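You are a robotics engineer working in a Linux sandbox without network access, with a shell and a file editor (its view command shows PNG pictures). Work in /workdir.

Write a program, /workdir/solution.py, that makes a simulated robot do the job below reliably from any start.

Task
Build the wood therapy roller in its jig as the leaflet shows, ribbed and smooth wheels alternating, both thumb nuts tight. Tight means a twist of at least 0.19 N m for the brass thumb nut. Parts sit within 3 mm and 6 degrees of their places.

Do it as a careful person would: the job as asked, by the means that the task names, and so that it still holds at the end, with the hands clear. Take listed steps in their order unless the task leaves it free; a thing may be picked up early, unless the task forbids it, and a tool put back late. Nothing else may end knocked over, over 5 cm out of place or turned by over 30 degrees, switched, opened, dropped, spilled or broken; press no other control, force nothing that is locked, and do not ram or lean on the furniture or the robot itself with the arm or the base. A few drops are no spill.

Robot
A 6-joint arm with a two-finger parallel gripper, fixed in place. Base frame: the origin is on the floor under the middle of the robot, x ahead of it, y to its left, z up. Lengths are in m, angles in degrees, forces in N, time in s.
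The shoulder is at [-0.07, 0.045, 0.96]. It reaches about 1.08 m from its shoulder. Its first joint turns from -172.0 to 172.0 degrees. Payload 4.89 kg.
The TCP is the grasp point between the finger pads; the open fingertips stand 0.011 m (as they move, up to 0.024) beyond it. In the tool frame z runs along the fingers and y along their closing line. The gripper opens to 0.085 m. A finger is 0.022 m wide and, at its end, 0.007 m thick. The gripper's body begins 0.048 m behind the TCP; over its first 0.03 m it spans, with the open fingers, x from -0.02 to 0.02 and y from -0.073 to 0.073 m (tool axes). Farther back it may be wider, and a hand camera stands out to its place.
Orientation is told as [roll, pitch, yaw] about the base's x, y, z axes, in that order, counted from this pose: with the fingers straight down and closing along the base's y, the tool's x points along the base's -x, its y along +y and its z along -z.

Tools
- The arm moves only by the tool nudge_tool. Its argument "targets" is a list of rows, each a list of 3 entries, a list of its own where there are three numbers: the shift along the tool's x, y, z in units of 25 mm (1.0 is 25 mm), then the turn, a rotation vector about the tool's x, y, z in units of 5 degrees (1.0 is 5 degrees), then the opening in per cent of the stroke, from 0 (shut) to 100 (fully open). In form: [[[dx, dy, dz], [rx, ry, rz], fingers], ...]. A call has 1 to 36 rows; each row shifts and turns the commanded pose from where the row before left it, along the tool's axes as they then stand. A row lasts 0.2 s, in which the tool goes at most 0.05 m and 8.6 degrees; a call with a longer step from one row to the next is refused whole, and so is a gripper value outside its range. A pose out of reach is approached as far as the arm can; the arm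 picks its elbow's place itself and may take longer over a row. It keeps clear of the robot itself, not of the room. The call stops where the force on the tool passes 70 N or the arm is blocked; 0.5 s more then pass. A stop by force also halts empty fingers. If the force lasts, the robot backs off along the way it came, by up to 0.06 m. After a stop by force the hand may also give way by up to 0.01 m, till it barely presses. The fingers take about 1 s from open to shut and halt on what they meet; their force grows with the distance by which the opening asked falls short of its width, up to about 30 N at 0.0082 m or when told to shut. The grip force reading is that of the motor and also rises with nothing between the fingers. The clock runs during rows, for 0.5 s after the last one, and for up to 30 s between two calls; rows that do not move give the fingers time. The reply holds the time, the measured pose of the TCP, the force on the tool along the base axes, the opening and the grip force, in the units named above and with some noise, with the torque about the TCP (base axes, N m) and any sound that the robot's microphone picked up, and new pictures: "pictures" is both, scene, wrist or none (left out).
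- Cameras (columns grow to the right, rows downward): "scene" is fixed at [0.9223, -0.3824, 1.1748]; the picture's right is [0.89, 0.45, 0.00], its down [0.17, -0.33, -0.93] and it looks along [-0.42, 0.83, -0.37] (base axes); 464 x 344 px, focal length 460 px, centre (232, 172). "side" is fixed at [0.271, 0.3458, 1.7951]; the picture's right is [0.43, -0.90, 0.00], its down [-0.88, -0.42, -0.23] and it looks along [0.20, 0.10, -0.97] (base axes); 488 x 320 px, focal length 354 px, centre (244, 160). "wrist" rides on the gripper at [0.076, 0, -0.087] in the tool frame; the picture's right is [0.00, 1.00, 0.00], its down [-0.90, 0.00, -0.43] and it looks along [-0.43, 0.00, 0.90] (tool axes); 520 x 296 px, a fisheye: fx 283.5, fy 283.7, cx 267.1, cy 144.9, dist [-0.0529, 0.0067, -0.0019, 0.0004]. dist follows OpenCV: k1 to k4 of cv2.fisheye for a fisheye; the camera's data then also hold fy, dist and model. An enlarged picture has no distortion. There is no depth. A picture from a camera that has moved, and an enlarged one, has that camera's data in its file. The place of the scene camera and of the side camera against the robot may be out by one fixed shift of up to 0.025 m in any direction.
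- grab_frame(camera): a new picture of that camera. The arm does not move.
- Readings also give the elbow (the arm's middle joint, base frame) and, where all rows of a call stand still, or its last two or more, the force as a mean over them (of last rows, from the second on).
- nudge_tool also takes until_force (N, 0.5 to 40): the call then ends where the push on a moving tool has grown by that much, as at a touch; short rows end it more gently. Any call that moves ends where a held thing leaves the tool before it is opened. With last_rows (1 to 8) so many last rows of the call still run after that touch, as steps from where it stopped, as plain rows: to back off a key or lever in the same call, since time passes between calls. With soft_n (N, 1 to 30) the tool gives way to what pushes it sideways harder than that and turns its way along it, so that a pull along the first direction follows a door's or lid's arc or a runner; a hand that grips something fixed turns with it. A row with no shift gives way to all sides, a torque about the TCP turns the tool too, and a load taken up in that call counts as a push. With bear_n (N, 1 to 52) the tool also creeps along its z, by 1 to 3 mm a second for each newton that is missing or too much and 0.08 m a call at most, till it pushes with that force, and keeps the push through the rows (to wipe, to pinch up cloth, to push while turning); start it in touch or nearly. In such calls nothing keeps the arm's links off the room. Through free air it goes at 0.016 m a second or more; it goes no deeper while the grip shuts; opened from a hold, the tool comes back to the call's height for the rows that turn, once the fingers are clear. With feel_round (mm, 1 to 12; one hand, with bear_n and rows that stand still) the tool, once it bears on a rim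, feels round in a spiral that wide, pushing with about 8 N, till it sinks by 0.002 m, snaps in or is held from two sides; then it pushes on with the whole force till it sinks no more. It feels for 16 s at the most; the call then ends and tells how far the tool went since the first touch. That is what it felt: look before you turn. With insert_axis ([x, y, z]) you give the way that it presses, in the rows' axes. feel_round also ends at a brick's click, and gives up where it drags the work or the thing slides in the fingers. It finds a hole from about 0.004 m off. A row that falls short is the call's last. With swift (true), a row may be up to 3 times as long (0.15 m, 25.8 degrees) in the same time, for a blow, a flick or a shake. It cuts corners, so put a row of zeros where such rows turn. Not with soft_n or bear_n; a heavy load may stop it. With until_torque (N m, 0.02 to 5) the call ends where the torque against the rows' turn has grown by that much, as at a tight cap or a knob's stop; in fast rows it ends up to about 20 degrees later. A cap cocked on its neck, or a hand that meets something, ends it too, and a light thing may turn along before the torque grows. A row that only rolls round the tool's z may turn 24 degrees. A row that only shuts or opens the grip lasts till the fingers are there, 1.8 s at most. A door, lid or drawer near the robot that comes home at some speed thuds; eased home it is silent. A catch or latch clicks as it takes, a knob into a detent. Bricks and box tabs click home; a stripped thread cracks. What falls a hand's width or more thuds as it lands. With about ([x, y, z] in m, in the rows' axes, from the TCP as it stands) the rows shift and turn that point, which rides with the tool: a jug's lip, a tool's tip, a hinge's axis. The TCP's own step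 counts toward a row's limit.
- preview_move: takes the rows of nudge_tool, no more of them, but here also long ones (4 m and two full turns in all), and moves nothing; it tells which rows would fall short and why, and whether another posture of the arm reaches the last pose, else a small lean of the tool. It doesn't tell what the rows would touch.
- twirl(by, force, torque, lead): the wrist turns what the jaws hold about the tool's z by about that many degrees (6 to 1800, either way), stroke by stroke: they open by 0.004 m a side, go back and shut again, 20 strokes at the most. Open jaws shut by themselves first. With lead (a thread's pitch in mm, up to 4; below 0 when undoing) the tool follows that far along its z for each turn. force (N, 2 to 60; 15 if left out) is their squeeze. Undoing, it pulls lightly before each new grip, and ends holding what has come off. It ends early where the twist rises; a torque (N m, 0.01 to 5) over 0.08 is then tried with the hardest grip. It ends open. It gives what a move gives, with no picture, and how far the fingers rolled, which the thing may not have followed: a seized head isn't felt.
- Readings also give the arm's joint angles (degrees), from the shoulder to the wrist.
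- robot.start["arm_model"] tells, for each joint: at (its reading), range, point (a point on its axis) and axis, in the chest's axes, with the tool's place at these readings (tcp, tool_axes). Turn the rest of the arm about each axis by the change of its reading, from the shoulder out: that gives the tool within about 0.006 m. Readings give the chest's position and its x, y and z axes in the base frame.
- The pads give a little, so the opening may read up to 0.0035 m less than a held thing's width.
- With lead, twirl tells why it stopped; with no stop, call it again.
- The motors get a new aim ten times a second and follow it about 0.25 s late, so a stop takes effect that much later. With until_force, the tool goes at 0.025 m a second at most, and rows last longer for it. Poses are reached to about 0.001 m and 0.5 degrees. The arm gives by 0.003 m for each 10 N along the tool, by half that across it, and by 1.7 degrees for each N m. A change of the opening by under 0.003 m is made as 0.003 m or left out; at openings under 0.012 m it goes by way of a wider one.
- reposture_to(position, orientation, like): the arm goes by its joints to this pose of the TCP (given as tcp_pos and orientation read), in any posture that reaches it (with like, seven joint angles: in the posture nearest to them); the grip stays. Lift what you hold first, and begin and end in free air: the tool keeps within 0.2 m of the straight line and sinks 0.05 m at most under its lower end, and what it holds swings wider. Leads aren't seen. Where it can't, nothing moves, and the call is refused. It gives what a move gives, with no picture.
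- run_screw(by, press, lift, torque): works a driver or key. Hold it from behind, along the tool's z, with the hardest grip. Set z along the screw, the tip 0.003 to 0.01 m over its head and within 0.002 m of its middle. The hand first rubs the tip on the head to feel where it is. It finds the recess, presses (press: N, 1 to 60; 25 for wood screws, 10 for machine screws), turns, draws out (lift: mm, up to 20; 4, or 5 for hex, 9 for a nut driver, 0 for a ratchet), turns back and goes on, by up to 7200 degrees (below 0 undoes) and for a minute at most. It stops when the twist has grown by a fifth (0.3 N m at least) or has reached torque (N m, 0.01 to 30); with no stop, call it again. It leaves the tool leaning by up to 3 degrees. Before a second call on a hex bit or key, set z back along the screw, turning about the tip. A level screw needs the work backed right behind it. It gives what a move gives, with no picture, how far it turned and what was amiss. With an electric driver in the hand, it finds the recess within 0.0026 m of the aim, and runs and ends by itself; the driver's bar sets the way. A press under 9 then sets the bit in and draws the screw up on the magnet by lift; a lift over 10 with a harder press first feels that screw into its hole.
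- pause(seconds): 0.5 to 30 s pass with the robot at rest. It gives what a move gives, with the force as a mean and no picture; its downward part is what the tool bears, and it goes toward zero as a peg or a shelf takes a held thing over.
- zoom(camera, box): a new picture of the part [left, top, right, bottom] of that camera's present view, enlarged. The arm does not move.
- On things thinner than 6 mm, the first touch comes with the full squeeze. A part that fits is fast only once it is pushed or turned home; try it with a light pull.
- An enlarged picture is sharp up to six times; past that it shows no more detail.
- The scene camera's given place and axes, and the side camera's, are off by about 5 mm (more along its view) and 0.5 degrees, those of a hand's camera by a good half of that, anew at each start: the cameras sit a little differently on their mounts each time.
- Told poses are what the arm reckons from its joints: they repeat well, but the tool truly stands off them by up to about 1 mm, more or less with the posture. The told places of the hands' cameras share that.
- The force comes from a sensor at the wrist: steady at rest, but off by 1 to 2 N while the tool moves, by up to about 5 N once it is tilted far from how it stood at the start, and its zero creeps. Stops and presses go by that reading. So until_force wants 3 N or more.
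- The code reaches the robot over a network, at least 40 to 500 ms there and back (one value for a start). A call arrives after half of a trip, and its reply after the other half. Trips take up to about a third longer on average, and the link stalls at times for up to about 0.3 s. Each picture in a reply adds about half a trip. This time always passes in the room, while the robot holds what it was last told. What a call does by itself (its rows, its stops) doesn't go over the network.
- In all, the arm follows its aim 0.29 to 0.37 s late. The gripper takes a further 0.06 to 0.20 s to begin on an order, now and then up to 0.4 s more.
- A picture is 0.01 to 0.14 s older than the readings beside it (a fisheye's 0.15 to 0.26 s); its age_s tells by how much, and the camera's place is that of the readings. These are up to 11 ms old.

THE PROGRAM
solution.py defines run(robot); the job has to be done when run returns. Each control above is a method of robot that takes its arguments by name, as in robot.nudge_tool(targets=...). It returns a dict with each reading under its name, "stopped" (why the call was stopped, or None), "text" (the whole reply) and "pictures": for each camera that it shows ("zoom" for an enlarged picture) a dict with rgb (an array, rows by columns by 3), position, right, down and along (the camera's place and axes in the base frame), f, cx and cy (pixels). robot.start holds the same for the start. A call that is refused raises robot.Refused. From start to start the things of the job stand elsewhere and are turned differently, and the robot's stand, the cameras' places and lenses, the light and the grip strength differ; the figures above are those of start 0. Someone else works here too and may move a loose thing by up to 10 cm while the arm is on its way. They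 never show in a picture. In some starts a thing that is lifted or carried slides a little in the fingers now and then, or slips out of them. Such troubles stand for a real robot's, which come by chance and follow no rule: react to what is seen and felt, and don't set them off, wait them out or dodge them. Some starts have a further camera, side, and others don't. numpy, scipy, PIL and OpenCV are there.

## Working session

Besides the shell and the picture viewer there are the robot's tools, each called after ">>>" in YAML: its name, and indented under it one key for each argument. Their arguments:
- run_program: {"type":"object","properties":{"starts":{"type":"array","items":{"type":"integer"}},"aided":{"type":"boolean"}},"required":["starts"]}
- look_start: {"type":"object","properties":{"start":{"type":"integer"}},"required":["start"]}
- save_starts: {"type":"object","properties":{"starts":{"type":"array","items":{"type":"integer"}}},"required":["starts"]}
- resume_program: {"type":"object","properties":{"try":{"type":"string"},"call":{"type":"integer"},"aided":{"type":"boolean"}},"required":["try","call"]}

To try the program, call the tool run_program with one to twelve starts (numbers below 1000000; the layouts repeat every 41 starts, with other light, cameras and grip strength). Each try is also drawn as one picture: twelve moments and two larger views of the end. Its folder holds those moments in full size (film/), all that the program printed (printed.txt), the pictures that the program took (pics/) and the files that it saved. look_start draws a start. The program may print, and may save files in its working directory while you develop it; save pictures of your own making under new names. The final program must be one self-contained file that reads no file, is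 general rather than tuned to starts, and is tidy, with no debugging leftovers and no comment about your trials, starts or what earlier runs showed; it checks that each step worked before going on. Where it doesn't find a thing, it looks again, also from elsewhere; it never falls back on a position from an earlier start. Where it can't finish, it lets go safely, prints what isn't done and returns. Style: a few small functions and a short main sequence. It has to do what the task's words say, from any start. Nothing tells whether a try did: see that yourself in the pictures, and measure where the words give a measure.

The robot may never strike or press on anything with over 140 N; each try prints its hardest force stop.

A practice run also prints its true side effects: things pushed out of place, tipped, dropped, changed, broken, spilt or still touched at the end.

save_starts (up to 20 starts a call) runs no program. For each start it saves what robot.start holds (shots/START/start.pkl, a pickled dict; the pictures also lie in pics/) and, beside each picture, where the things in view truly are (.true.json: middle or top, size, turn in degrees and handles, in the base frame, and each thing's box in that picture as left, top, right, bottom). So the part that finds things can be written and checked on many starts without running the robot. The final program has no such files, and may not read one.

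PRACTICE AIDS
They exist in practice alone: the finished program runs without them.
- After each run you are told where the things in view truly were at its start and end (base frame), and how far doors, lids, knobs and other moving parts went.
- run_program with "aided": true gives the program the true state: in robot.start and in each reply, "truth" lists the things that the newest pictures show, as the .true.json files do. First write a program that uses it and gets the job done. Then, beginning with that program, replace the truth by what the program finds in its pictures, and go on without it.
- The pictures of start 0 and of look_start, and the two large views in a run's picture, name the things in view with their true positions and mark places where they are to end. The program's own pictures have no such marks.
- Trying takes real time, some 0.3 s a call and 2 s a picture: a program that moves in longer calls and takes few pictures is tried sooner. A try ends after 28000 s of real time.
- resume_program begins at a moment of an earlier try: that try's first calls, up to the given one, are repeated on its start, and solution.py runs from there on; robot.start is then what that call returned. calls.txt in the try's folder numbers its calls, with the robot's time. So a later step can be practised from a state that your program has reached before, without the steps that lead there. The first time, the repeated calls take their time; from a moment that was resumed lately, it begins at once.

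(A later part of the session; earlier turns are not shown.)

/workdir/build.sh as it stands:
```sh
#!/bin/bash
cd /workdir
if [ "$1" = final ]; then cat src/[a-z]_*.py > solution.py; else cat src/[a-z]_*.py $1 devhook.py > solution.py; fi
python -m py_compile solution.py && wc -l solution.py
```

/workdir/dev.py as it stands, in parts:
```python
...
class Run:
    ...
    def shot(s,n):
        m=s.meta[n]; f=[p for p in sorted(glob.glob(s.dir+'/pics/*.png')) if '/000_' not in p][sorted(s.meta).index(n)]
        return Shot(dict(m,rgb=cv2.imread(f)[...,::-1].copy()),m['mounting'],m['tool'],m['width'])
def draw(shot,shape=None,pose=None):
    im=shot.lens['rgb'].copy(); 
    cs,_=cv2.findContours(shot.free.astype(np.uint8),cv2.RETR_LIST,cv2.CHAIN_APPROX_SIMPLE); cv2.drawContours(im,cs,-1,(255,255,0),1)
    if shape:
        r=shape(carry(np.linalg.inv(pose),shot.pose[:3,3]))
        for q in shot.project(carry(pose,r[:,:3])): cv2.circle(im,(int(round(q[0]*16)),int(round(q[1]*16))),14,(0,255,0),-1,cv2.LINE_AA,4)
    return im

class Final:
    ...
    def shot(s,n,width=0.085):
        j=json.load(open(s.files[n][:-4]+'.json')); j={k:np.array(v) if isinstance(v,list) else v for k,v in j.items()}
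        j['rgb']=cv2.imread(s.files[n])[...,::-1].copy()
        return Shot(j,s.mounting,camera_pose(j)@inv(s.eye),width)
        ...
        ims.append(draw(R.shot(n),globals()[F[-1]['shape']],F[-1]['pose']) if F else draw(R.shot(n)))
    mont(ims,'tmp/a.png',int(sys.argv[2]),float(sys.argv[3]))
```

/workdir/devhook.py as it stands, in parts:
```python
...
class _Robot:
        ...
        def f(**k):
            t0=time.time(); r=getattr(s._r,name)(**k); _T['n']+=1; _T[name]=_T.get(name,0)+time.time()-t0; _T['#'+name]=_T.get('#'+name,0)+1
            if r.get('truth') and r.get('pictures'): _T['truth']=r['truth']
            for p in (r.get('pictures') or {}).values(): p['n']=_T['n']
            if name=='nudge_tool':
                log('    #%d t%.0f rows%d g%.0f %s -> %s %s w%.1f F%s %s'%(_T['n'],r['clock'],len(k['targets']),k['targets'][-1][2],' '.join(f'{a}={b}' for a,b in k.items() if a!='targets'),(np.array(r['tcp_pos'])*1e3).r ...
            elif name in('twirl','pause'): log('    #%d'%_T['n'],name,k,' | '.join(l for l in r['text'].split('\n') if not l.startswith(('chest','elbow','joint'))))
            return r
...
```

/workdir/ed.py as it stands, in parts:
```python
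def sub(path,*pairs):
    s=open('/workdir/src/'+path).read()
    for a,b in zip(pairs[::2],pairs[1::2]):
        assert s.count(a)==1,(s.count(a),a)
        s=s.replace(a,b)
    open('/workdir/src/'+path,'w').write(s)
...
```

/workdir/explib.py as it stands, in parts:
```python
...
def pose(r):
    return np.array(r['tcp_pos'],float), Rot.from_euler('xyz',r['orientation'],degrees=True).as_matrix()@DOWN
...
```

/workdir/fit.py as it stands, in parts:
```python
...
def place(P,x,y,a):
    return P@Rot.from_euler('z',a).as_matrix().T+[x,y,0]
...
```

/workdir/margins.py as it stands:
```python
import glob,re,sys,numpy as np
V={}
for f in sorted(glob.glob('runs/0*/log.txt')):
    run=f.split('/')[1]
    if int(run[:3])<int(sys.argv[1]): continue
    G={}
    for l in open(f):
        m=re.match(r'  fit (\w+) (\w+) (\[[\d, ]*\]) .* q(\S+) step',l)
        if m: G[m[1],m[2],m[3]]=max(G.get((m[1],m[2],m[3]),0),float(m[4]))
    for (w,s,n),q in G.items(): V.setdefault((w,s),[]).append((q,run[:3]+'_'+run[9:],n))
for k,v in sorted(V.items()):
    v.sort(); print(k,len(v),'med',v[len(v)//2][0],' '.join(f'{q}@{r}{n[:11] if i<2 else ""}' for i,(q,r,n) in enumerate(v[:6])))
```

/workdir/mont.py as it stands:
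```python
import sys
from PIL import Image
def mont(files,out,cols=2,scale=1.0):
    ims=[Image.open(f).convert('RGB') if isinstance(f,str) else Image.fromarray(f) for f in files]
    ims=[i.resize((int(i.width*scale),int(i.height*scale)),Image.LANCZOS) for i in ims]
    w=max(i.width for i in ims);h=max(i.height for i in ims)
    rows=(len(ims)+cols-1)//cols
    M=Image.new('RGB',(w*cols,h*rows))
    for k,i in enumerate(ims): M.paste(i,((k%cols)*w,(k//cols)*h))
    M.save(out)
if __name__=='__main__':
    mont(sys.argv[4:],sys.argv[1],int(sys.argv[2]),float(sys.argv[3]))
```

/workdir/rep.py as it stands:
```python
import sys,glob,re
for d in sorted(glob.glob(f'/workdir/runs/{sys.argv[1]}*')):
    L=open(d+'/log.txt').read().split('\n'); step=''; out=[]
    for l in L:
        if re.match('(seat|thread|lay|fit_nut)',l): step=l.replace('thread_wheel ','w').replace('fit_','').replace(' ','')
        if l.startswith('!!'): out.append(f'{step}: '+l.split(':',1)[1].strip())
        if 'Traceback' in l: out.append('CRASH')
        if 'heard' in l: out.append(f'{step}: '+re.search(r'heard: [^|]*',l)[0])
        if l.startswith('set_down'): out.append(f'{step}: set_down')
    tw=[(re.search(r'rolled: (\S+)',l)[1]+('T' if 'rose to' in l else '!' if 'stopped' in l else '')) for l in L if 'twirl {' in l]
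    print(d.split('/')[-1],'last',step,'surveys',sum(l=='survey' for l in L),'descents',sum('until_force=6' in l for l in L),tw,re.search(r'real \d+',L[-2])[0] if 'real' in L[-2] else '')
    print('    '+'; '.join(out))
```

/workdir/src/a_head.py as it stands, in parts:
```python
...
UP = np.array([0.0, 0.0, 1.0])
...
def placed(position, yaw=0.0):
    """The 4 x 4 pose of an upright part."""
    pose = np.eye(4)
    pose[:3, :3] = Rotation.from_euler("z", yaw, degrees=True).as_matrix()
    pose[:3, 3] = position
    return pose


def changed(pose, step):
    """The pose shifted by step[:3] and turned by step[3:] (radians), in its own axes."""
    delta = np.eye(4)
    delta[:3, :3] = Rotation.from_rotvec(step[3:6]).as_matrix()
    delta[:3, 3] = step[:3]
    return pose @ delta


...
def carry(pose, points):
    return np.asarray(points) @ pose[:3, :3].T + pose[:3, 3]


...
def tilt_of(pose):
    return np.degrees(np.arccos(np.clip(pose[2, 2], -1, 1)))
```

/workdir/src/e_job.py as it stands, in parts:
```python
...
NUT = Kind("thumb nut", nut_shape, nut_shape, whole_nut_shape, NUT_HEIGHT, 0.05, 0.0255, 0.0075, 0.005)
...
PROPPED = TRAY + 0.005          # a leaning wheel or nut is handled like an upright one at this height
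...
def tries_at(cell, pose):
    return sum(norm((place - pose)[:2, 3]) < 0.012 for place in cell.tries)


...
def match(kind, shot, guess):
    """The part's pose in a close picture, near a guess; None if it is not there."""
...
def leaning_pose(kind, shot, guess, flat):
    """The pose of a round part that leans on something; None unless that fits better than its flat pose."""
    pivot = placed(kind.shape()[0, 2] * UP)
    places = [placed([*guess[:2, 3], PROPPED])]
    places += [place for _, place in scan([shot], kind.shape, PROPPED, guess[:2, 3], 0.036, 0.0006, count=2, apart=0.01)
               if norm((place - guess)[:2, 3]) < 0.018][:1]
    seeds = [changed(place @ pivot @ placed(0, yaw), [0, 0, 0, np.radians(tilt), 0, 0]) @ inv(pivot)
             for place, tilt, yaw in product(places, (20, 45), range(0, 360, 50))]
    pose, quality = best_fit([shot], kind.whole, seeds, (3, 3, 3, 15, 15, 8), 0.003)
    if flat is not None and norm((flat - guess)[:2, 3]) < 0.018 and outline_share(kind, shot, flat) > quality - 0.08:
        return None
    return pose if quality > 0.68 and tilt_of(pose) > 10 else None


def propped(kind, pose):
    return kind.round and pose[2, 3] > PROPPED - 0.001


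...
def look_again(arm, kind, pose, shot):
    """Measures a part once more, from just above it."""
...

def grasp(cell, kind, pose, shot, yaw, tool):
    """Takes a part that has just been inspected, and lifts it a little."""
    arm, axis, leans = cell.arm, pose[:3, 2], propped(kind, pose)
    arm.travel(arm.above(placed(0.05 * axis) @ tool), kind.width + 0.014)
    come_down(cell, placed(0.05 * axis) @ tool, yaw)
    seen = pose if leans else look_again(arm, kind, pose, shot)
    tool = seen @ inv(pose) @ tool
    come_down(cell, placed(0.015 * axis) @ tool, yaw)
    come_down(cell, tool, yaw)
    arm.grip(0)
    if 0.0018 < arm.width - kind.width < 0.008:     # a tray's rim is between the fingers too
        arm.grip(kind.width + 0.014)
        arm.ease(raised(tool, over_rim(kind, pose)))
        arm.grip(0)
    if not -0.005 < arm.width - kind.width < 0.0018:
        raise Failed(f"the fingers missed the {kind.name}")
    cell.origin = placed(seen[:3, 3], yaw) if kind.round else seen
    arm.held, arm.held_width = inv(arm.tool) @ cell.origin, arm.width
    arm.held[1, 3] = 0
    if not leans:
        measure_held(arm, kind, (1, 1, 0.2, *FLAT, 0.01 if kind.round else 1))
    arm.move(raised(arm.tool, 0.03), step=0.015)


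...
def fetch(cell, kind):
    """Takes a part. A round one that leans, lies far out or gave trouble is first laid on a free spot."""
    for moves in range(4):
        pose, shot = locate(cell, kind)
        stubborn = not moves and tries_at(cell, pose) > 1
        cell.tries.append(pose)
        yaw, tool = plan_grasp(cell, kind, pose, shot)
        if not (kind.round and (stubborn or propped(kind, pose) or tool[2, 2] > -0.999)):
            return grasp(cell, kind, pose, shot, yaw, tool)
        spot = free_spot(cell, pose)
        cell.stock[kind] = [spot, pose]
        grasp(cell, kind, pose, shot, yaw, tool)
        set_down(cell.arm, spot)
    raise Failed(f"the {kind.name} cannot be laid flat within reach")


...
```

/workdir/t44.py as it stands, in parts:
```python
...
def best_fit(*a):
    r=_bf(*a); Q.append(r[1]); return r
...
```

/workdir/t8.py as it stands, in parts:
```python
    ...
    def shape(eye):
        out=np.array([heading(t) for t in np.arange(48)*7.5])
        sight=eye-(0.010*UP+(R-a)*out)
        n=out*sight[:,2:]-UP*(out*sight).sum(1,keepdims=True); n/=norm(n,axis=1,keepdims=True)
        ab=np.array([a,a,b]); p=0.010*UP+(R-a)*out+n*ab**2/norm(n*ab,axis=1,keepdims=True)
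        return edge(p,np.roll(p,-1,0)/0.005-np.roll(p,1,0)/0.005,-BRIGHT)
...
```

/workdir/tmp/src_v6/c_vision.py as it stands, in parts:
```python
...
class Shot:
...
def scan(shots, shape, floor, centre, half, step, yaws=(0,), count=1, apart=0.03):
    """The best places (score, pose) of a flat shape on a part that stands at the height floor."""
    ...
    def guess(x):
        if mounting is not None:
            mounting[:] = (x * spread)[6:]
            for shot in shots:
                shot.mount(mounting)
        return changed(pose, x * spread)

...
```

```bash
cd /workdir && cat > t49.py <<'E'
from dev import *
ims=[]
for name,ns in (('035_start36',(215,)),('035_start38',(118,195,230,248))):
    R=Run(name)
    for n in ns:
        x=[f for f in R.fits if f['n']==[n]][0]; s=R.shot(n); guess=x['prior']; kind=NUT
        t=[t for t in x['truth'] if 'nut' in t['name']][0]
        pivot=placed(kind.shape()[0,2]*UP)
        places=[placed([*guess[:2,3],PROPPED])]
        places+=[place for _,place in scan([s],kind.shape,PROPPED,guess[:2,3],0.036,0.0006,count=2,apart=0.01) if norm((place-guess)[:2,3])<0.018][:1]
        print([p[:2,3]*1e3 for p in places],t['centre'])
        for tl,sp in (((20,45),(3,3,3,15,15,8)),((20,52),(3,3,3,15,15,8))):
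            seeds=[changed(place@pivot@placed(0,yaw),[0,0,0,np.radians(tilt),0,0])@inv(pivot) for place,tilt,yaw in product(places,tl,range(0,360,50))]
            p,q=best_fit([s],kind.whole,seeds,sp,0.003)
            print(name,n,tl,round(q,2),round(tilt_of(p)),(carry(p,0.0075*UP)-t['centre'])*1e3,np.degrees(np.arctan2(p[1,2],p[0,2])).round())
        ims.append(draw(s,kind.whole,p))
mont(ims,'tmp/a.png',5,0.5)
E
python t49.py
```

```text
[array([642., 185.]), array([641.4, 184.4])] [0.646, 0.187, 0.75]
035_start36 215 (20, 45) 0.8 17 [-3.26 -1.75  7.82] -146.0
035_start36 215 (20, 52) 0.85 30 [-2.05 -1.44  8.11] -151.0
[array([590.46, 304.15]), array([585.06, 301.75])] [0.586, 0.301, 0.755]
035_start38 118 (20, 45) 0.85 47 [-0.65 -0.05  4.28] 28.0
035_start38 118 (20, 52) 0.83 47 [-0.79 -0.07  5.03] 28.0
[array([611.77, 396.35]), array([613.57, 386.75])] [0.616, 0.387, 0.752]
035_start38 195 (20, 45) 0.63 21 [-0.19  0.71  4.81] -163.0
035_start38 195 (20, 52) 0.63 21 [-0.19  0.71  4.81] -163.0
[array([611.77, 395.35]), array([613.57, 386.95])] [0.616, 0.387, 0.752]
035_start38 230 (20, 45) 0.68 20 [-0.06  0.94  4.66] -165.0
035_start38 230 (20, 52) 0.68 20 [-0.06  0.94  4.66] -165.0
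[array([611.77, 396.35]), array([613.57, 386.75])] [0.616, 0.387, 0.752]
035_start38 248 (20, 45) 0.58 20 [-0.55  0.79  6.47] -165.0
035_start38 248 (20, 52) 0.58 20 [-0.55  0.79  6.47] -165.0
```

View /workdir/tmp/a.png

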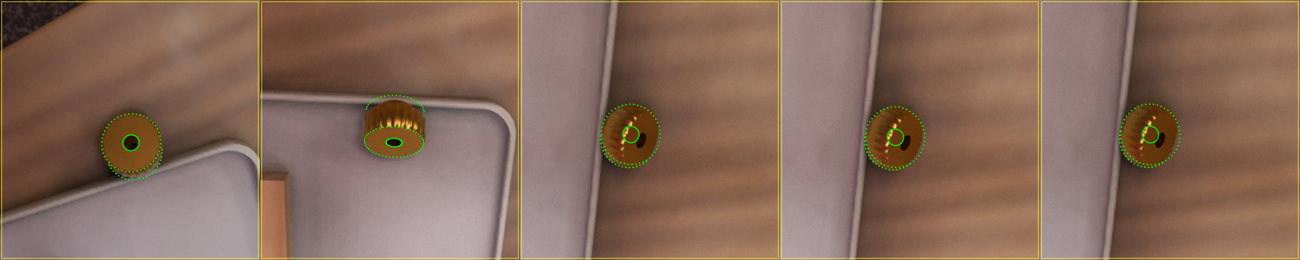

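```bash
cd /workdir && python - <<'E'
from ed import *
sub('e_job.py','''    pivot = placed(kind.shape()[0, 2] * UP)
''','''    pivots = [placed(height * UP) for height in {kind.shape()[0, 2], kind.hold}]
''','for place, tilt, yaw in product(places, (20, 45), range(0, 360, 50))]','for place, pivot, tilt, yaw in product(places, pivots, (20, 48), range(0, 360, 45))]',
'''def grasp(cell, kind, pose, shot, yaw, tool):
    """Takes a part that has just been inspected, and lifts it a little."""
    arm, axis, leans = cell.arm, pose[:3, 2], propped(kind, pose)
''','''def grasp(cell, kind, pose, shot, yaw, tool):
    """Takes a part and lifts it a little. Given the shot that it was found in, it is measured on the way."""
    arm, axis = cell.arm, pose[:3, 2]
''','seen = pose if leans else look_again(arm, kind, pose, shot)','seen = pose if shot is None else look_again(arm, kind, pose, shot)',
'''    if not leans:
        measure_held''','''    if shot is not None:
        measure_held''',
'''        stubborn = not moves and tries_at(cell, pose) > 1
''','''        awkward = kind.round and (propped(kind, pose) or not moves and tries_at(cell, pose) > 1)
''','if not (kind.round and (stubborn or propped(kind, pose) or tool[2, 2] > -0.999)):','if not (awkward or kind.round and tool[2, 2] > -0.999):',
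'''        grasp(cell, kind, pose, shot, yaw, tool)
        set_down''','''        grasp(cell, kind, pose, None if awkward else shot, yaw, tool)
        set_down''')
E
cat > t49.py <<'E'
from dev import *
ims=[]
for name,ns in (('035_start36',(215,236)),('035_start38',(118,195,230,248))):
    R=Run(name)
    for n in ns:
        x=[f for f in R.fits if f['n']==[n]][0]; s=R.shot(n); guess=x['prior']; kind=NUT
        t=[t for t in x['truth'] if 'nut' in t['name']][0]
        t0=time.time(); p=leaning_pose(kind,s,guess,match(kind,s,guess))
        if p is None: print(name,n,None); continue
        print(name,n,round(tilt_of(p)),(carry(p,0.0075*UP)-t['centre'])*1e3,np.degrees(np.arctan2(p[1,2],p[0,2])).round(),time.time()-t0)
        ims.append(draw(s,kind.whole,p))
mont(ims,'tmp/a.png',5,0.5)
E
python t49.py;  (time python t46.py) 2>&1 | tail -60
```

```text
035_start36 215 None
035_start36 236 None
035_start38 118 47 [-0.38  0.09  3.11] 28.0 1.7417335510253906
035_start38 195 56 [-0.47 -0.81  4.59] 110.0 1.6936547756195068
035_start38 230 56 [-0.13 -0.58  3.57] 110.0 1.6691370010375977
035_start38 248 None
('bar as ribbed', False) 50
     ribq [0.307, 0.34, 0.351, 0.375, 0.445, 0.5, 0.514]
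     smoq [0.423, 0.427, 0.509, 0.531, 0.601, 0.628, 0.639]
     ribbing [0.0, 0.0, 0.0, 0.012, 0.023, 0.072, 0.333]
     pale [0.0, 4.476, 4.617, 4.845, 5.074, 5.101, 5.121]
     diff [-0.232, -0.204, -0.189, -0.156, -0.119, -0.016, 0.015]
('ribbed', False) 138
     ribq [0.636, 0.648, 0.784, 0.852, 0.909, 0.935, 0.943]
     smoq [0.531, 0.581, 0.625, 0.698, 0.75, 0.812, 0.823]
     ribbing [0.035, 0.037, 0.141, 0.206, 0.235, 0.29, 0.383]
     pale [4.663, 4.738, 4.814, 4.964, 5.144, 5.205, 5.333]
     diff [0.007, 0.038, 0.081, 0.144, 0.228, 0.249, 0.275]
('ribbed', True) 19
     ribq [0.807, 0.811, 0.818, 0.886, 0.92, 0.928, 0.932]
     smoq [0.562, 0.562, 0.562, 0.604, 0.646, 0.672, 0.688]
     ribbing [0.142, 0.144, 0.15, 0.21, 0.369, 0.504, 0.563]
     pale [4.659, 4.681, 4.725, 4.835, 5.062, 5.158, 5.2]
     diff [0.199, 0.204, 0.226, 0.281, 0.329, 0.348, 0.348]
('smooth', False) 139
     ribq [0.375, 0.384, 0.409, 0.443, 0.523, 0.61, 0.648]
     smoq [0.615, 0.685, 0.698, 0.74, 0.794, 0.919, 0.99]
     ribbing [0.002, 0.003, 0.003, 0.007, 0.012, 0.017, 0.063]
     pale [3.881, 4.007, 4.112, 4.297, 4.475, 4.573, 4.583]
     diff [-0.433, -0.373, -0.341, -0.291, -0.22, -0.187, -0.155]
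('smooth', True) 19
     ribq [0.455, 0.487, 0.555, 0.58, 0.636, 0.651, 0.659]
     smoq [0.75, 0.758, 0.796, 0.906, 0.969, 0.982, 0.99]
     ribbing [0.003, 0.004, 0.004, 0.008, 0.012, 0.021, 0.024]
     pale [3.844, 3.849, 3.88, 3.99, 4.291, 4.394, 4.435]
     diff [-0.39, -0.383, -0.37, -0.315, -0.243, -0.214, -0.203]

real	2m17.290s
user	4m10.424s
sys	0m0.989s
```

```bash
cd /workdir && ./build.sh && awk 'length>120' src/*.py
```

```text
1192 solution.py
```

>>> run_program:
  starts: [33,39,40,1014,1015,1016,1017,1018]

```text
start 33: the program ran to its end; ended at 1515 s after 669 calls; force stops 0; side effects: none; picture: runs/036_start33/film.png
truly, at the start (base frame, m): roller jig middle [0.639, 0.522, 0.751], turned 39.0 degrees; roller frame middle [0.826, 0.362, 0.805], turned 45.0 degrees; side bar middle [0.872, 0.316, 0.751], turned 45.0 degrees; ribbed pale wheel middle [0.441, 0.695, 0.754], turned -45.0 degrees; smooth dark wheel middle [0.336, 0.695, 0.754], turned -45.0 degrees; ribbed pale wheel middle [0.493, 0.852, 0.754], turned -45.0 degrees; smooth dark wheel middle [0.607, 0.75, 0.754], turned 148.0 degrees; ribbed pale wheel middle [0.441, 0.59, 0.754], turned -45.0 degrees; smooth dark wheel middle [0.547, 0.774, 0.754], turned -140.0 degrees; ribbed pale wheel middle [0.388, 0.643, 0.754], turned -45.0 degrees; smooth dark wheel middle [0.441, 0.8, 0.754], turned -45.0 degrees; ribbed pale wheel middle [0.545, 0.695, 0.754], turned -45.0 degrees; smooth dark wheel middle [0.388, 0.747, 0.754], turned -45.0 degrees; ribbed pale wheel middle [0.611, 0.871, 0.75], turned 23.0 degrees; smooth dark wheel middle [0.493, 0.643, 0.754], turned -45.0 degrees; brass thumb nut middle [0.883, 0.248, 0.751], turned -45.0 degrees
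truly, at the end (base frame, m): roller jig middle [0.639, 0.522, 0.751], turned 39.0 degrees; roller frame middle [0.639, 0.522, 0.816], turned -142.0 degrees; side bar middle [0.639, 0.522, 0.857], turned 38.0 degrees; ribbed pale wheel middle [0.618, 0.506, 0.799], turned -73.0 degrees; smooth dark wheel middle [0.619, 0.506, 0.779], turned -15.0 degrees; ribbed pale wheel middle [0.619, 0.506, 0.839], turned -19.0 degrees; smooth dark wheel middle [0.578, 0.474, 0.839], turned -128.0 degrees; ribbed pale wheel middle [0.578, 0.474, 0.779], turned -76.0 degrees; smooth dark wheel middle [0.66, 0.538, 0.839], turned -129.0 degrees; ribbed pale wheel middle [0.66, 0.538, 0.779], turned -6.0 degrees; smooth dark wheel middle [0.618, 0.505, 0.819], turned -141.0 degrees; ribbed pale wheel middle [0.66, 0.538, 0.819], turned 5.0 degrees; smooth dark wheel middle [0.578, 0.473, 0.799], turned -108.0 degrees; ribbed pale wheel middle [0.578, 0.473, 0.819], turned 74.0 degrees; smooth dark wheel middle [0.659, 0.538, 0.799], turned -138.0 degrees; brass thumb nut middle [0.578, 0.473, 0.871], turned -42.0 degrees

start 39: the program ran to its end; ended at 1246 s after 516 calls; force stops 0; side effects: none; picture: runs/036_start39/film.png
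truly, at the start (base frame, m): roller jig middle [0.666, 0.395, 0.751], turned 142.0 degrees; roller frame middle [0.868, 0.281, 0.805], turned 41.0 degrees; side bar middle [0.911, 0.231, 0.751], turned 41.0 degrees; ribbed pale wheel middle [0.476, 0.589, 0.754], turned -45.0 degrees; smooth dark wheel middle [0.371, 0.589, 0.754], turned -45.0 degrees; ribbed pale wheel middle [0.528, 0.746, 0.754], turned -45.0 degrees; smooth dark wheel middle [0.528, 0.641, 0.754], turned -45.0 degrees; ribbed pale wheel middle [0.476, 0.484, 0.754], turned -45.0 degrees; smooth dark wheel middle [0.597, 0.682, 0.754], turned -81.0 degrees; ribbed pale wheel middle [0.436, 0.543, 0.754], turned 125.0 degrees; smooth dark wheel middle [0.476, 0.694, 0.754], turned -45.0 degrees; ribbed pale wheel middle [0.581, 0.589, 0.754], turned -45.0 degrees; smooth dark wheel middle [0.423, 0.663, 0.754], turned 121.0 degrees; ribbed pale wheel middle [0.641, 0.77, 0.75], turned -161.0 degrees; smooth dark wheel middle [0.528, 0.537, 0.754], turned -45.0 degrees; brass thumb nut middle [0.917, 0.163, 0.751], turned -49.0 degrees
truly, at the end (base frame, m): roller jig middle [0.666, 0.395, 0.751], turned 142.0 degrees; roller frame middle [0.666, 0.394, 0.816], turned 141.0 degrees; side bar middle [0.667, 0.394, 0.857], turned -39.0 degrees; ribbed pale wheel middle [0.646, 0.411, 0.799], turned -144.0 degrees; smooth dark wheel middle [0.646, 0.411, 0.779], turned -81.0 degrees; ribbed pale wheel middle [0.606, 0.443, 0.819], turned -92.0 degrees; smooth dark wheel middle [0.646, 0.411, 0.819], turned -148.0 degrees; ribbed pale wheel middle [0.687, 0.378, 0.779], turned -160.0 degrees; smooth dark wheel middle [0.606, 0.443, 0.839], turned -172.0 degrees; ribbed pale wheel middle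 [0.606, 0.443, 0.779], turned 40.0 degrees; smooth dark wheel middle [0.687, 0.378, 0.839], turned -75.0 degrees; ribbed pale wheel middle [0.687, 0.378, 0.819], turned -76.0 degrees; smooth dark wheel middle [0.605, 0.443, 0.799], turned -60.0 degrees; ribbed pale wheel middle [0.646, 0.411, 0.839], turned 104.0 degrees; smooth dark wheel middle [0.686, 0.378, 0.799], turned -75.0 degrees; brass thumb nut middle [0.606, 0.443, 0.871], turned -176.0 degrees

start 40: the program ran to its end; ended at 1073 s after 407 calls; force stops 0; side effects: none; picture: runs/036_start40/film.png
truly, at the start (base frame, m): roller jig middle [0.587, 0.44, 0.751], turned 40.0 degrees; roller frame middle [0.683, 0.301, 0.805], turned 55.0 degrees; side bar middle [0.736, 0.264, 0.751], turned 55.0 degrees; ribbed pale wheel middle [0.37, 0.625, 0.754], turned -45.0 degrees; smooth dark wheel middle [0.249, 0.627, 0.754], turned 159.0 degrees; ribbed pale wheel middle [0.422, 0.782, 0.754], turned -45.0 degrees; smooth dark wheel middle [0.481, 0.72, 0.754], turned 10.0 degrees; ribbed pale wheel middle [0.37, 0.52, 0.754], turned -45.0 degrees; smooth dark wheel middle [0.527, 0.677, 0.754], turned -45.0 degrees; ribbed pale wheel middle [0.317, 0.572, 0.754], turned -45.0 degrees; smooth dark wheel middle [0.38, 0.728, 0.754], turned -180.0 degrees; ribbed pale wheel middle [0.474, 0.625, 0.754], turned -45.0 degrees; smooth dark wheel middle [0.314, 0.666, 0.754], turned 85.0 degrees; ribbed pale wheel middle [0.531, 0.803, 0.75], turned 16.0 degrees; smooth dark wheel middle [0.422, 0.572, 0.754], turned -45.0 degrees; brass thumb nut middle [0.76, 0.199, 0.751], turned -35.0 degrees
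truly, at the end (base frame, m): roller jig middle [0.587, 0.44, 0.751], turned 40.0 degrees; roller frame middle [0.586, 0.44, 0.816], turned -141.0 degrees; side bar middle [0.587, 0.44, 0.857], turned 40.0 degrees; ribbed pale wheel middle [0.567, 0.424, 0.799], turned -64.0 degrees; smooth dark wheel middle [0.566, 0.423, 0.779], turned 121.0 degrees; ribbed pale wheel middle [0.526, 0.39, 0.819], turned -9.0 degrees; smooth dark wheel middle [0.526, 0.39, 0.839], turned -9.0 degrees; ribbed pale wheel middle [0.607, 0.456, 0.779], turned -83.0 degrees; smooth dark wheel middle [0.606, 0.456, 0.839], turned -10.0 degrees; ribbed pale wheel middle [0.526, 0.39, 0.779], turned -71.0 degrees; smooth dark wheel middle [0.566, 0.424, 0.819], turned 147.0 degrees; ribbed pale wheel middle [0.607, 0.456, 0.819], turned 4.0 degrees; smooth dark wheel middle [0.526, 0.39, 0.799], turned 39.0 degrees; ribbed pale wheel middle [0.566, 0.423, 0.839], turned -13.0 degrees; smooth dark wheel middle [0.606, 0.456, 0.799], turned -142.0 degrees; brass thumb nut middle [0.647, 0.489, 0.872], turned -44.0 degrees

start 1014: the program ran to its end; ended at 1139 s after 536 calls; force stops 0; side effects: none; picture: runs/036_start1014/film.png
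truly, at the start (base frame, m): roller jig middle [0.652, 0.519, 0.751], turned -127.0 degrees; roller frame middle [0.787, 0.387, 0.805], turned 40.0 degrees; side bar middle [0.828, 0.337, 0.751], turned 40.0 degrees; ribbed pale wheel middle [0.44, 0.695, 0.754], turned -45.0 degrees; smooth dark wheel middle [0.348, 0.71, 0.754], turned 44.0 degrees; ribbed pale wheel middle [0.507, 0.848, 0.754], turned 121.0 degrees; smooth dark wheel middle [0.597, 0.649, 0.75], turned 74.0 degrees; ribbed pale wheel middle [0.44, 0.591, 0.754], turned -45.0 degrees; smooth dark wheel middle [0.605, 0.861, 0.75], turned -52.0 degrees; ribbed pale wheel middle [0.388, 0.643, 0.754], turned -45.0 degrees; smooth dark wheel middle [0.439, 0.824, 0.754], turned 34.0 degrees; ribbed pale wheel middle [0.545, 0.695, 0.754], turned -45.0 degrees; smooth dark wheel middle [0.388, 0.748, 0.754], turned -45.0 degrees; ribbed pale wheel middle [0.548, 0.791, 0.754], turned -99.0 degrees; smooth dark wheel middle [0.493, 0.643, 0.754], turned -45.0 degrees; brass thumb nut middle [0.834, 0.269, 0.751], turned -50.0 degrees
truly, at the end (base frame, m): roller jig middle [0.652, 0.519, 0.751], turned -127.0 degrees; roller frame middle [0.652, 0.519, 0.816], turned 53.0 degrees; side bar middle [0.651, 0.518, 0.857], turned 53.0 degrees; ribbed pale wheel middle [0.667, 0.539, 0.799], turned -57.0 degrees; smooth dark wheel middle [0.667, 0.54, 0.779], turned 95.0 degrees; ribbed pale wheel middle [0.667, 0.54, 0.839], turned -165.0 degrees; smooth dark wheel middle [0.667, 0.54, 0.819], turned -3.0 degrees; ribbed pale wheel middle [0.635, 0.498, 0.779], turned -67.0 degrees; smooth dark wheel middle [0.698, 0.581, 0.839], turned 15.0 degrees; ribbed pale wheel middle [0.699, 0.581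, 0.779], turned -57.0 degrees; smooth dark wheel middle [0.635, 0.498, 0.839], turned -48.0 degrees; ribbed pale wheel middle [0.636, 0.499, 0.819], turned 21.0 degrees; smooth dark wheel middle [0.699, 0.581, 0.799], turned 15.0 degrees; ribbed pale wheel middle [0.699, 0.581, 0.819], turned -34.0 degrees; smooth dark wheel middle [0.636, 0.498, 0.799], turned 30.0 degrees; brass thumb nut middle [0.604, 0.457, 0.872], turned -27.0 degrees

start 1015: the program ran to its end; ended at 1306 s after 557 calls; force stops 0; side effects: none; picture: runs/036_start1015/film.png
truly, at the start (base frame, m): roller jig middle [0.75, 0.467, 0.751], turned -45.0 degrees; roller frame middle [0.899, 0.327, 0.805], turned 47.0 degrees; side bar middle [0.947, 0.282, 0.751], turned 47.0 degrees; ribbed pale wheel middle [0.508, 0.638, 0.754], turned -47.0 degrees; smooth dark wheel middle [0.404, 0.642, 0.754], turned -47.0 degrees; ribbed pale wheel middle [0.607, 0.623, 0.754], turned 125.0 degrees; smooth dark wheel middle [0.563, 0.688, 0.754], turned -47.0 degrees; ribbed pale wheel middle [0.517, 0.541, 0.754], turned 57.0 degrees; smooth dark wheel middle [0.667, 0.684, 0.754], turned -47.0 degrees; ribbed pale wheel middle [0.454, 0.588, 0.754], turned -47.0 degrees; smooth dark wheel middle [0.512, 0.743, 0.754], turned -47.0 degrees; ribbed pale wheel middle [0.722, 0.633, 0.75], turned -68.0 degrees; smooth dark wheel middle [0.458, 0.692, 0.754], turned -47.0 degrees; ribbed pale wheel middle [0.617, 0.739, 0.754], turned -47.0 degrees; smooth dark wheel middle [0.559, 0.584, 0.754], turned -47.0 degrees; brass thumb nut middle [0.961, 0.215, 0.751], turned -43.0 degrees
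truly, at the end (base frame, m): roller jig middle [0.75, 0.467, 0.751], turned -45.0 degrees; roller frame middle [0.749, 0.467, 0.816], turned 134.0 degrees; side bar middle [0.749, 0.467, 0.857], turned -46.0 degrees; ribbed pale wheel middle [0.73, 0.486, 0.799], turned -157.0 degrees; smooth dark wheel middle [0.731, 0.485, 0.779], turned -92.0 degrees; ribbed pale wheel middle [0.767, 0.448, 0.819], turned 100.0 degrees; smooth dark wheel middle [0.731, 0.485, 0.819], turned -153.0 degrees; ribbed pale wheel middle [0.767, 0.449, 0.779], turned -93.0 degrees; smooth dark wheel middle [0.694, 0.523, 0.839], turned -161.0 degrees; ribbed pale wheel middle [0.695, 0.523, 0.779], turned -162.0 degrees; smooth dark wheel middle [0.767, 0.448, 0.839], turned -81.0 degrees; ribbed pale wheel middle [0.694, 0.523, 0.819], turned 136.0 degrees; smooth dark wheel middle [0.694, 0.523, 0.799], turned -77.0 degrees; ribbed pale wheel middle [0.731, 0.486, 0.839], turned -147.0 degrees; smooth dark wheel middle [0.767, 0.449, 0.799], turned -82.0 degrees; brass thumb nut middle [0.694, 0.523, 0.871], turned 156.0 degrees

start 1016: the program ran to its end; ended at 1329 s after 500 calls; force stops 0; side effects: none; picture: runs/036_start1016/film.png
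truly, at the start (base frame, m): roller jig middle [0.64, 0.448, 0.751], turned -124.0 degrees; roller frame middle [0.861, 0.282, 0.805], turned 31.0 degrees; side bar middle [0.895, 0.227, 0.751], turned 31.0 degrees; ribbed pale wheel middle [0.482, 0.593, 0.754], turned -41.0 degrees; smooth dark wheel middle [0.378, 0.586, 0.754], turned -41.0 degrees; ribbed pale wheel middle [0.523, 0.753, 0.754], turned -41.0 degrees; smooth dark wheel middle [0.531, 0.649, 0.754], turned -41.0 degrees; ribbed pale wheel middle [0.489, 0.488, 0.754], turned -41.0 degrees; smooth dark wheel middle [0.65, 0.646, 0.754], turned -122.0 degrees; ribbed pale wheel middle [0.423, 0.545, 0.754], turned 42.0 degrees; smooth dark wheel middle [0.475, 0.697, 0.754], turned -41.0 degrees; ribbed pale wheel middle [0.586, 0.6, 0.754], turned -41.0 degrees; smooth dark wheel middle [0.426, 0.641, 0.754], turned -41.0 degrees; ribbed pale wheel middle [0.577, 0.68, 0.754], turned -43.0 degrees; smooth dark wheel middle [0.538, 0.544, 0.754], turned -41.0 degrees; brass thumb nut middle [0.889, 0.158, 0.751], turned -59.0 degrees
truly, at the end (base frame, m): roller jig middle [0.64, 0.448, 0.751], turned -124.0 degrees; roller frame middle [0.639, 0.447, 0.816], turned 56.0 degrees; side bar middle [0.639, 0.447, 0.857], turned 56.0 degrees; ribbed pale wheel middle [0.654, 0.469, 0.799], turned -42.0 degrees; smooth dark wheel middle [0.653, 0.469, 0.779], turned 21.0 degrees; ribbed pale wheel middle [0.654, 0.469, 0.839], turned 8.0 degrees; smooth dark wheel middle [0.654, 0.469, 0.819], turned -39.0 degrees; ribbed pale wheel middle [0.625, 0.426, 0.779], turned -76.0 degrees; smooth dark wheel middle [0.625, 0.426, 0.839], turned -74.0 degrees; ribbed pale wheel middle [0.683, 0.512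, 0.779], turned 44.0 degrees; smooth dark wheel middle [0.683, 0.512, 0.839], turned 19.0 degrees; ribbed pale wheel middle [0.625, 0.426, 0.819], turned 25.0 degrees; smooth dark wheel middle [0.683, 0.512, 0.799], turned 23.0 degrees; ribbed pale wheel middle [0.683, 0.512, 0.819], turned -41.0 degrees; smooth dark wheel middle [0.625, 0.426, 0.799], turned 35.0 degrees; brass thumb nut middle [0.595, 0.383, 0.872], turned -33.0 degrees

start 1017: the program ran to its end; ended at 1189 s after 566 calls; force stops 0; side effects: none; picture: runs/036_start1017/film.png
truly, at the start (base frame, m): roller jig middle [0.639, 0.522, 0.751], turned 39.0 degrees; roller frame middle [0.826, 0.362, 0.805], turned 45.0 degrees; side bar middle [0.872, 0.316, 0.751], turned 45.0 degrees; ribbed pale wheel middle [0.441, 0.695, 0.754], turned -45.0 degrees; smooth dark wheel middle [0.336, 0.695, 0.754], turned -45.0 degrees; ribbed pale wheel middle [0.493, 0.852, 0.754], turned -45.0 degrees; smooth dark wheel middle [0.607, 0.75, 0.754], turned 148.0 degrees; ribbed pale wheel middle [0.441, 0.59, 0.754], turned -45.0 degrees; smooth dark wheel middle [0.547, 0.774, 0.754], turned -140.0 degrees; ribbed pale wheel middle [0.388, 0.643, 0.754], turned -45.0 degrees; smooth dark wheel middle [0.441, 0.8, 0.754], turned -45.0 degrees; ribbed pale wheel middle [0.545, 0.695, 0.754], turned -45.0 degrees; smooth dark wheel middle [0.388, 0.747, 0.754], turned -45.0 degrees; ribbed pale wheel middle [0.611, 0.871, 0.75], turned 23.0 degrees; smooth dark wheel middle [0.493, 0.643, 0.754], turned -45.0 degrees; brass thumb nut middle [0.883, 0.248, 0.751], turned -45.0 degrees
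truly, at the end (base frame, m): roller jig middle [0.639, 0.522, 0.751], turned 39.0 degrees; roller frame middle [0.639, 0.521, 0.816], turned -142.0 degrees; side bar middle [0.639, 0.522, 0.857], turned 39.0 degrees; ribbed pale wheel middle [0.619, 0.505, 0.799], turned -74.0 degrees; smooth dark wheel middle [0.619, 0.506, 0.779], turned -15.0 degrees; ribbed pale wheel middle [0.578, 0.472, 0.819], turned -96.0 degrees; smooth dark wheel middle [0.579, 0.473, 0.839], turned -127.0 degrees; ribbed pale wheel middle [0.66, 0.538, 0.779], turned -77.0 degrees; smooth dark wheel middle [0.66, 0.538, 0.839], turned -130.0 degrees; ribbed pale wheel middle [0.578, 0.472, 0.779], turned -64.0 degrees; smooth dark wheel middle [0.619, 0.505, 0.819], turned -142.0 degrees; ribbed pale wheel middle [0.66, 0.538, 0.819], turned 8.0 degrees; smooth dark wheel middle [0.579, 0.473, 0.799], turned -2.0 degrees; ribbed pale wheel middle [0.619, 0.505, 0.839], turned 74.0 degrees; smooth dark wheel middle [0.66, 0.537, 0.799], turned 16.0 degrees; brass thumb nut middle [0.7, 0.57, 0.872], turned -39.0 degrees

start 1018: the program ran to its end; ended at 1138 s after 446 calls; force stops 0; side effects: none; picture: runs/036_start1018/film.png
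truly, at the start (base frame, m): roller jig middle [0.667, 0.404, 0.751], turned -120.0 degrees; roller frame middle [0.812, 0.262, 0.805], turned 48.0 degrees; side bar middle [0.86, 0.219, 0.751], turned 48.0 degrees; ribbed pale wheel middle [0.507, 0.63, 0.754], turned -168.0 degrees; smooth dark wheel middle [0.371, 0.574, 0.754], turned -42.0 degrees; ribbed pale wheel middle [0.52, 0.739, 0.754], turned -42.0 degrees; smooth dark wheel middle [0.635, 0.764, 0.75], turned -12.0 degrees; ribbed pale wheel middle [0.48, 0.475, 0.754], turned -42.0 degrees; smooth dark wheel middle [0.591, 0.592, 0.754], turned 126.0 degrees; ribbed pale wheel middle [0.432, 0.534, 0.754], turned 14.0 degrees; smooth dark wheel middle [0.47, 0.684, 0.754], turned -42.0 degrees; ribbed pale wheel middle [0.699, 0.612, 0.75], turned 47.0 degrees; smooth dark wheel middle [0.42, 0.629, 0.754], turned -42.0 degrees; ribbed pale wheel middle [0.575, 0.689, 0.754], turned -42.0 degrees; smooth dark wheel middle [0.548, 0.523, 0.754], turned -79.0 degrees; brass thumb nut middle [0.875, 0.151, 0.751], turned -42.0 degrees
truly, at the end (base frame, m): roller jig middle [0.667, 0.404, 0.751], turned -120.0 degrees; roller frame middle [0.667, 0.404, 0.816], turned 59.0 degrees; side bar middle [0.667, 0.405, 0.857], turned 59.0 degrees; ribbed pale wheel middle [0.68, 0.427, 0.799], turned -101.0 degrees; smooth dark wheel middle [0.68, 0.427, 0.779], turned 25.0 degrees; ribbed pale wheel middle [0.707, 0.472, 0.819], turned 13.0 degrees; smooth dark wheel middle [0.707, 0.472, 0.839], turned -13.0 degrees; ribbed pale wheel middle [0.706, 0.472, 0.779], turned -45.0 degrees; smooth dark wheel middle [0.68, 0.427, 0.819], turned -157.0 degrees; ribbed pale wheel middle [0.654, 0.383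, 0.779], turned 55.0 degrees; smooth dark wheel middle [0.654, 0.383, 0.839], turned 23.0 degrees; ribbed pale wheel middle [0.68, 0.427, 0.839], turned -27.0 degrees; smooth dark wheel middle [0.707, 0.472, 0.799], turned 28.0 degrees; ribbed pale wheel middle [0.654, 0.383, 0.819], turned -38.0 degrees; smooth dark wheel middle [0.654, 0.382, 0.799], turned 21.0 degrees; brass thumb nut middle [0.707, 0.471, 0.871], turned -25.0 degrees
```

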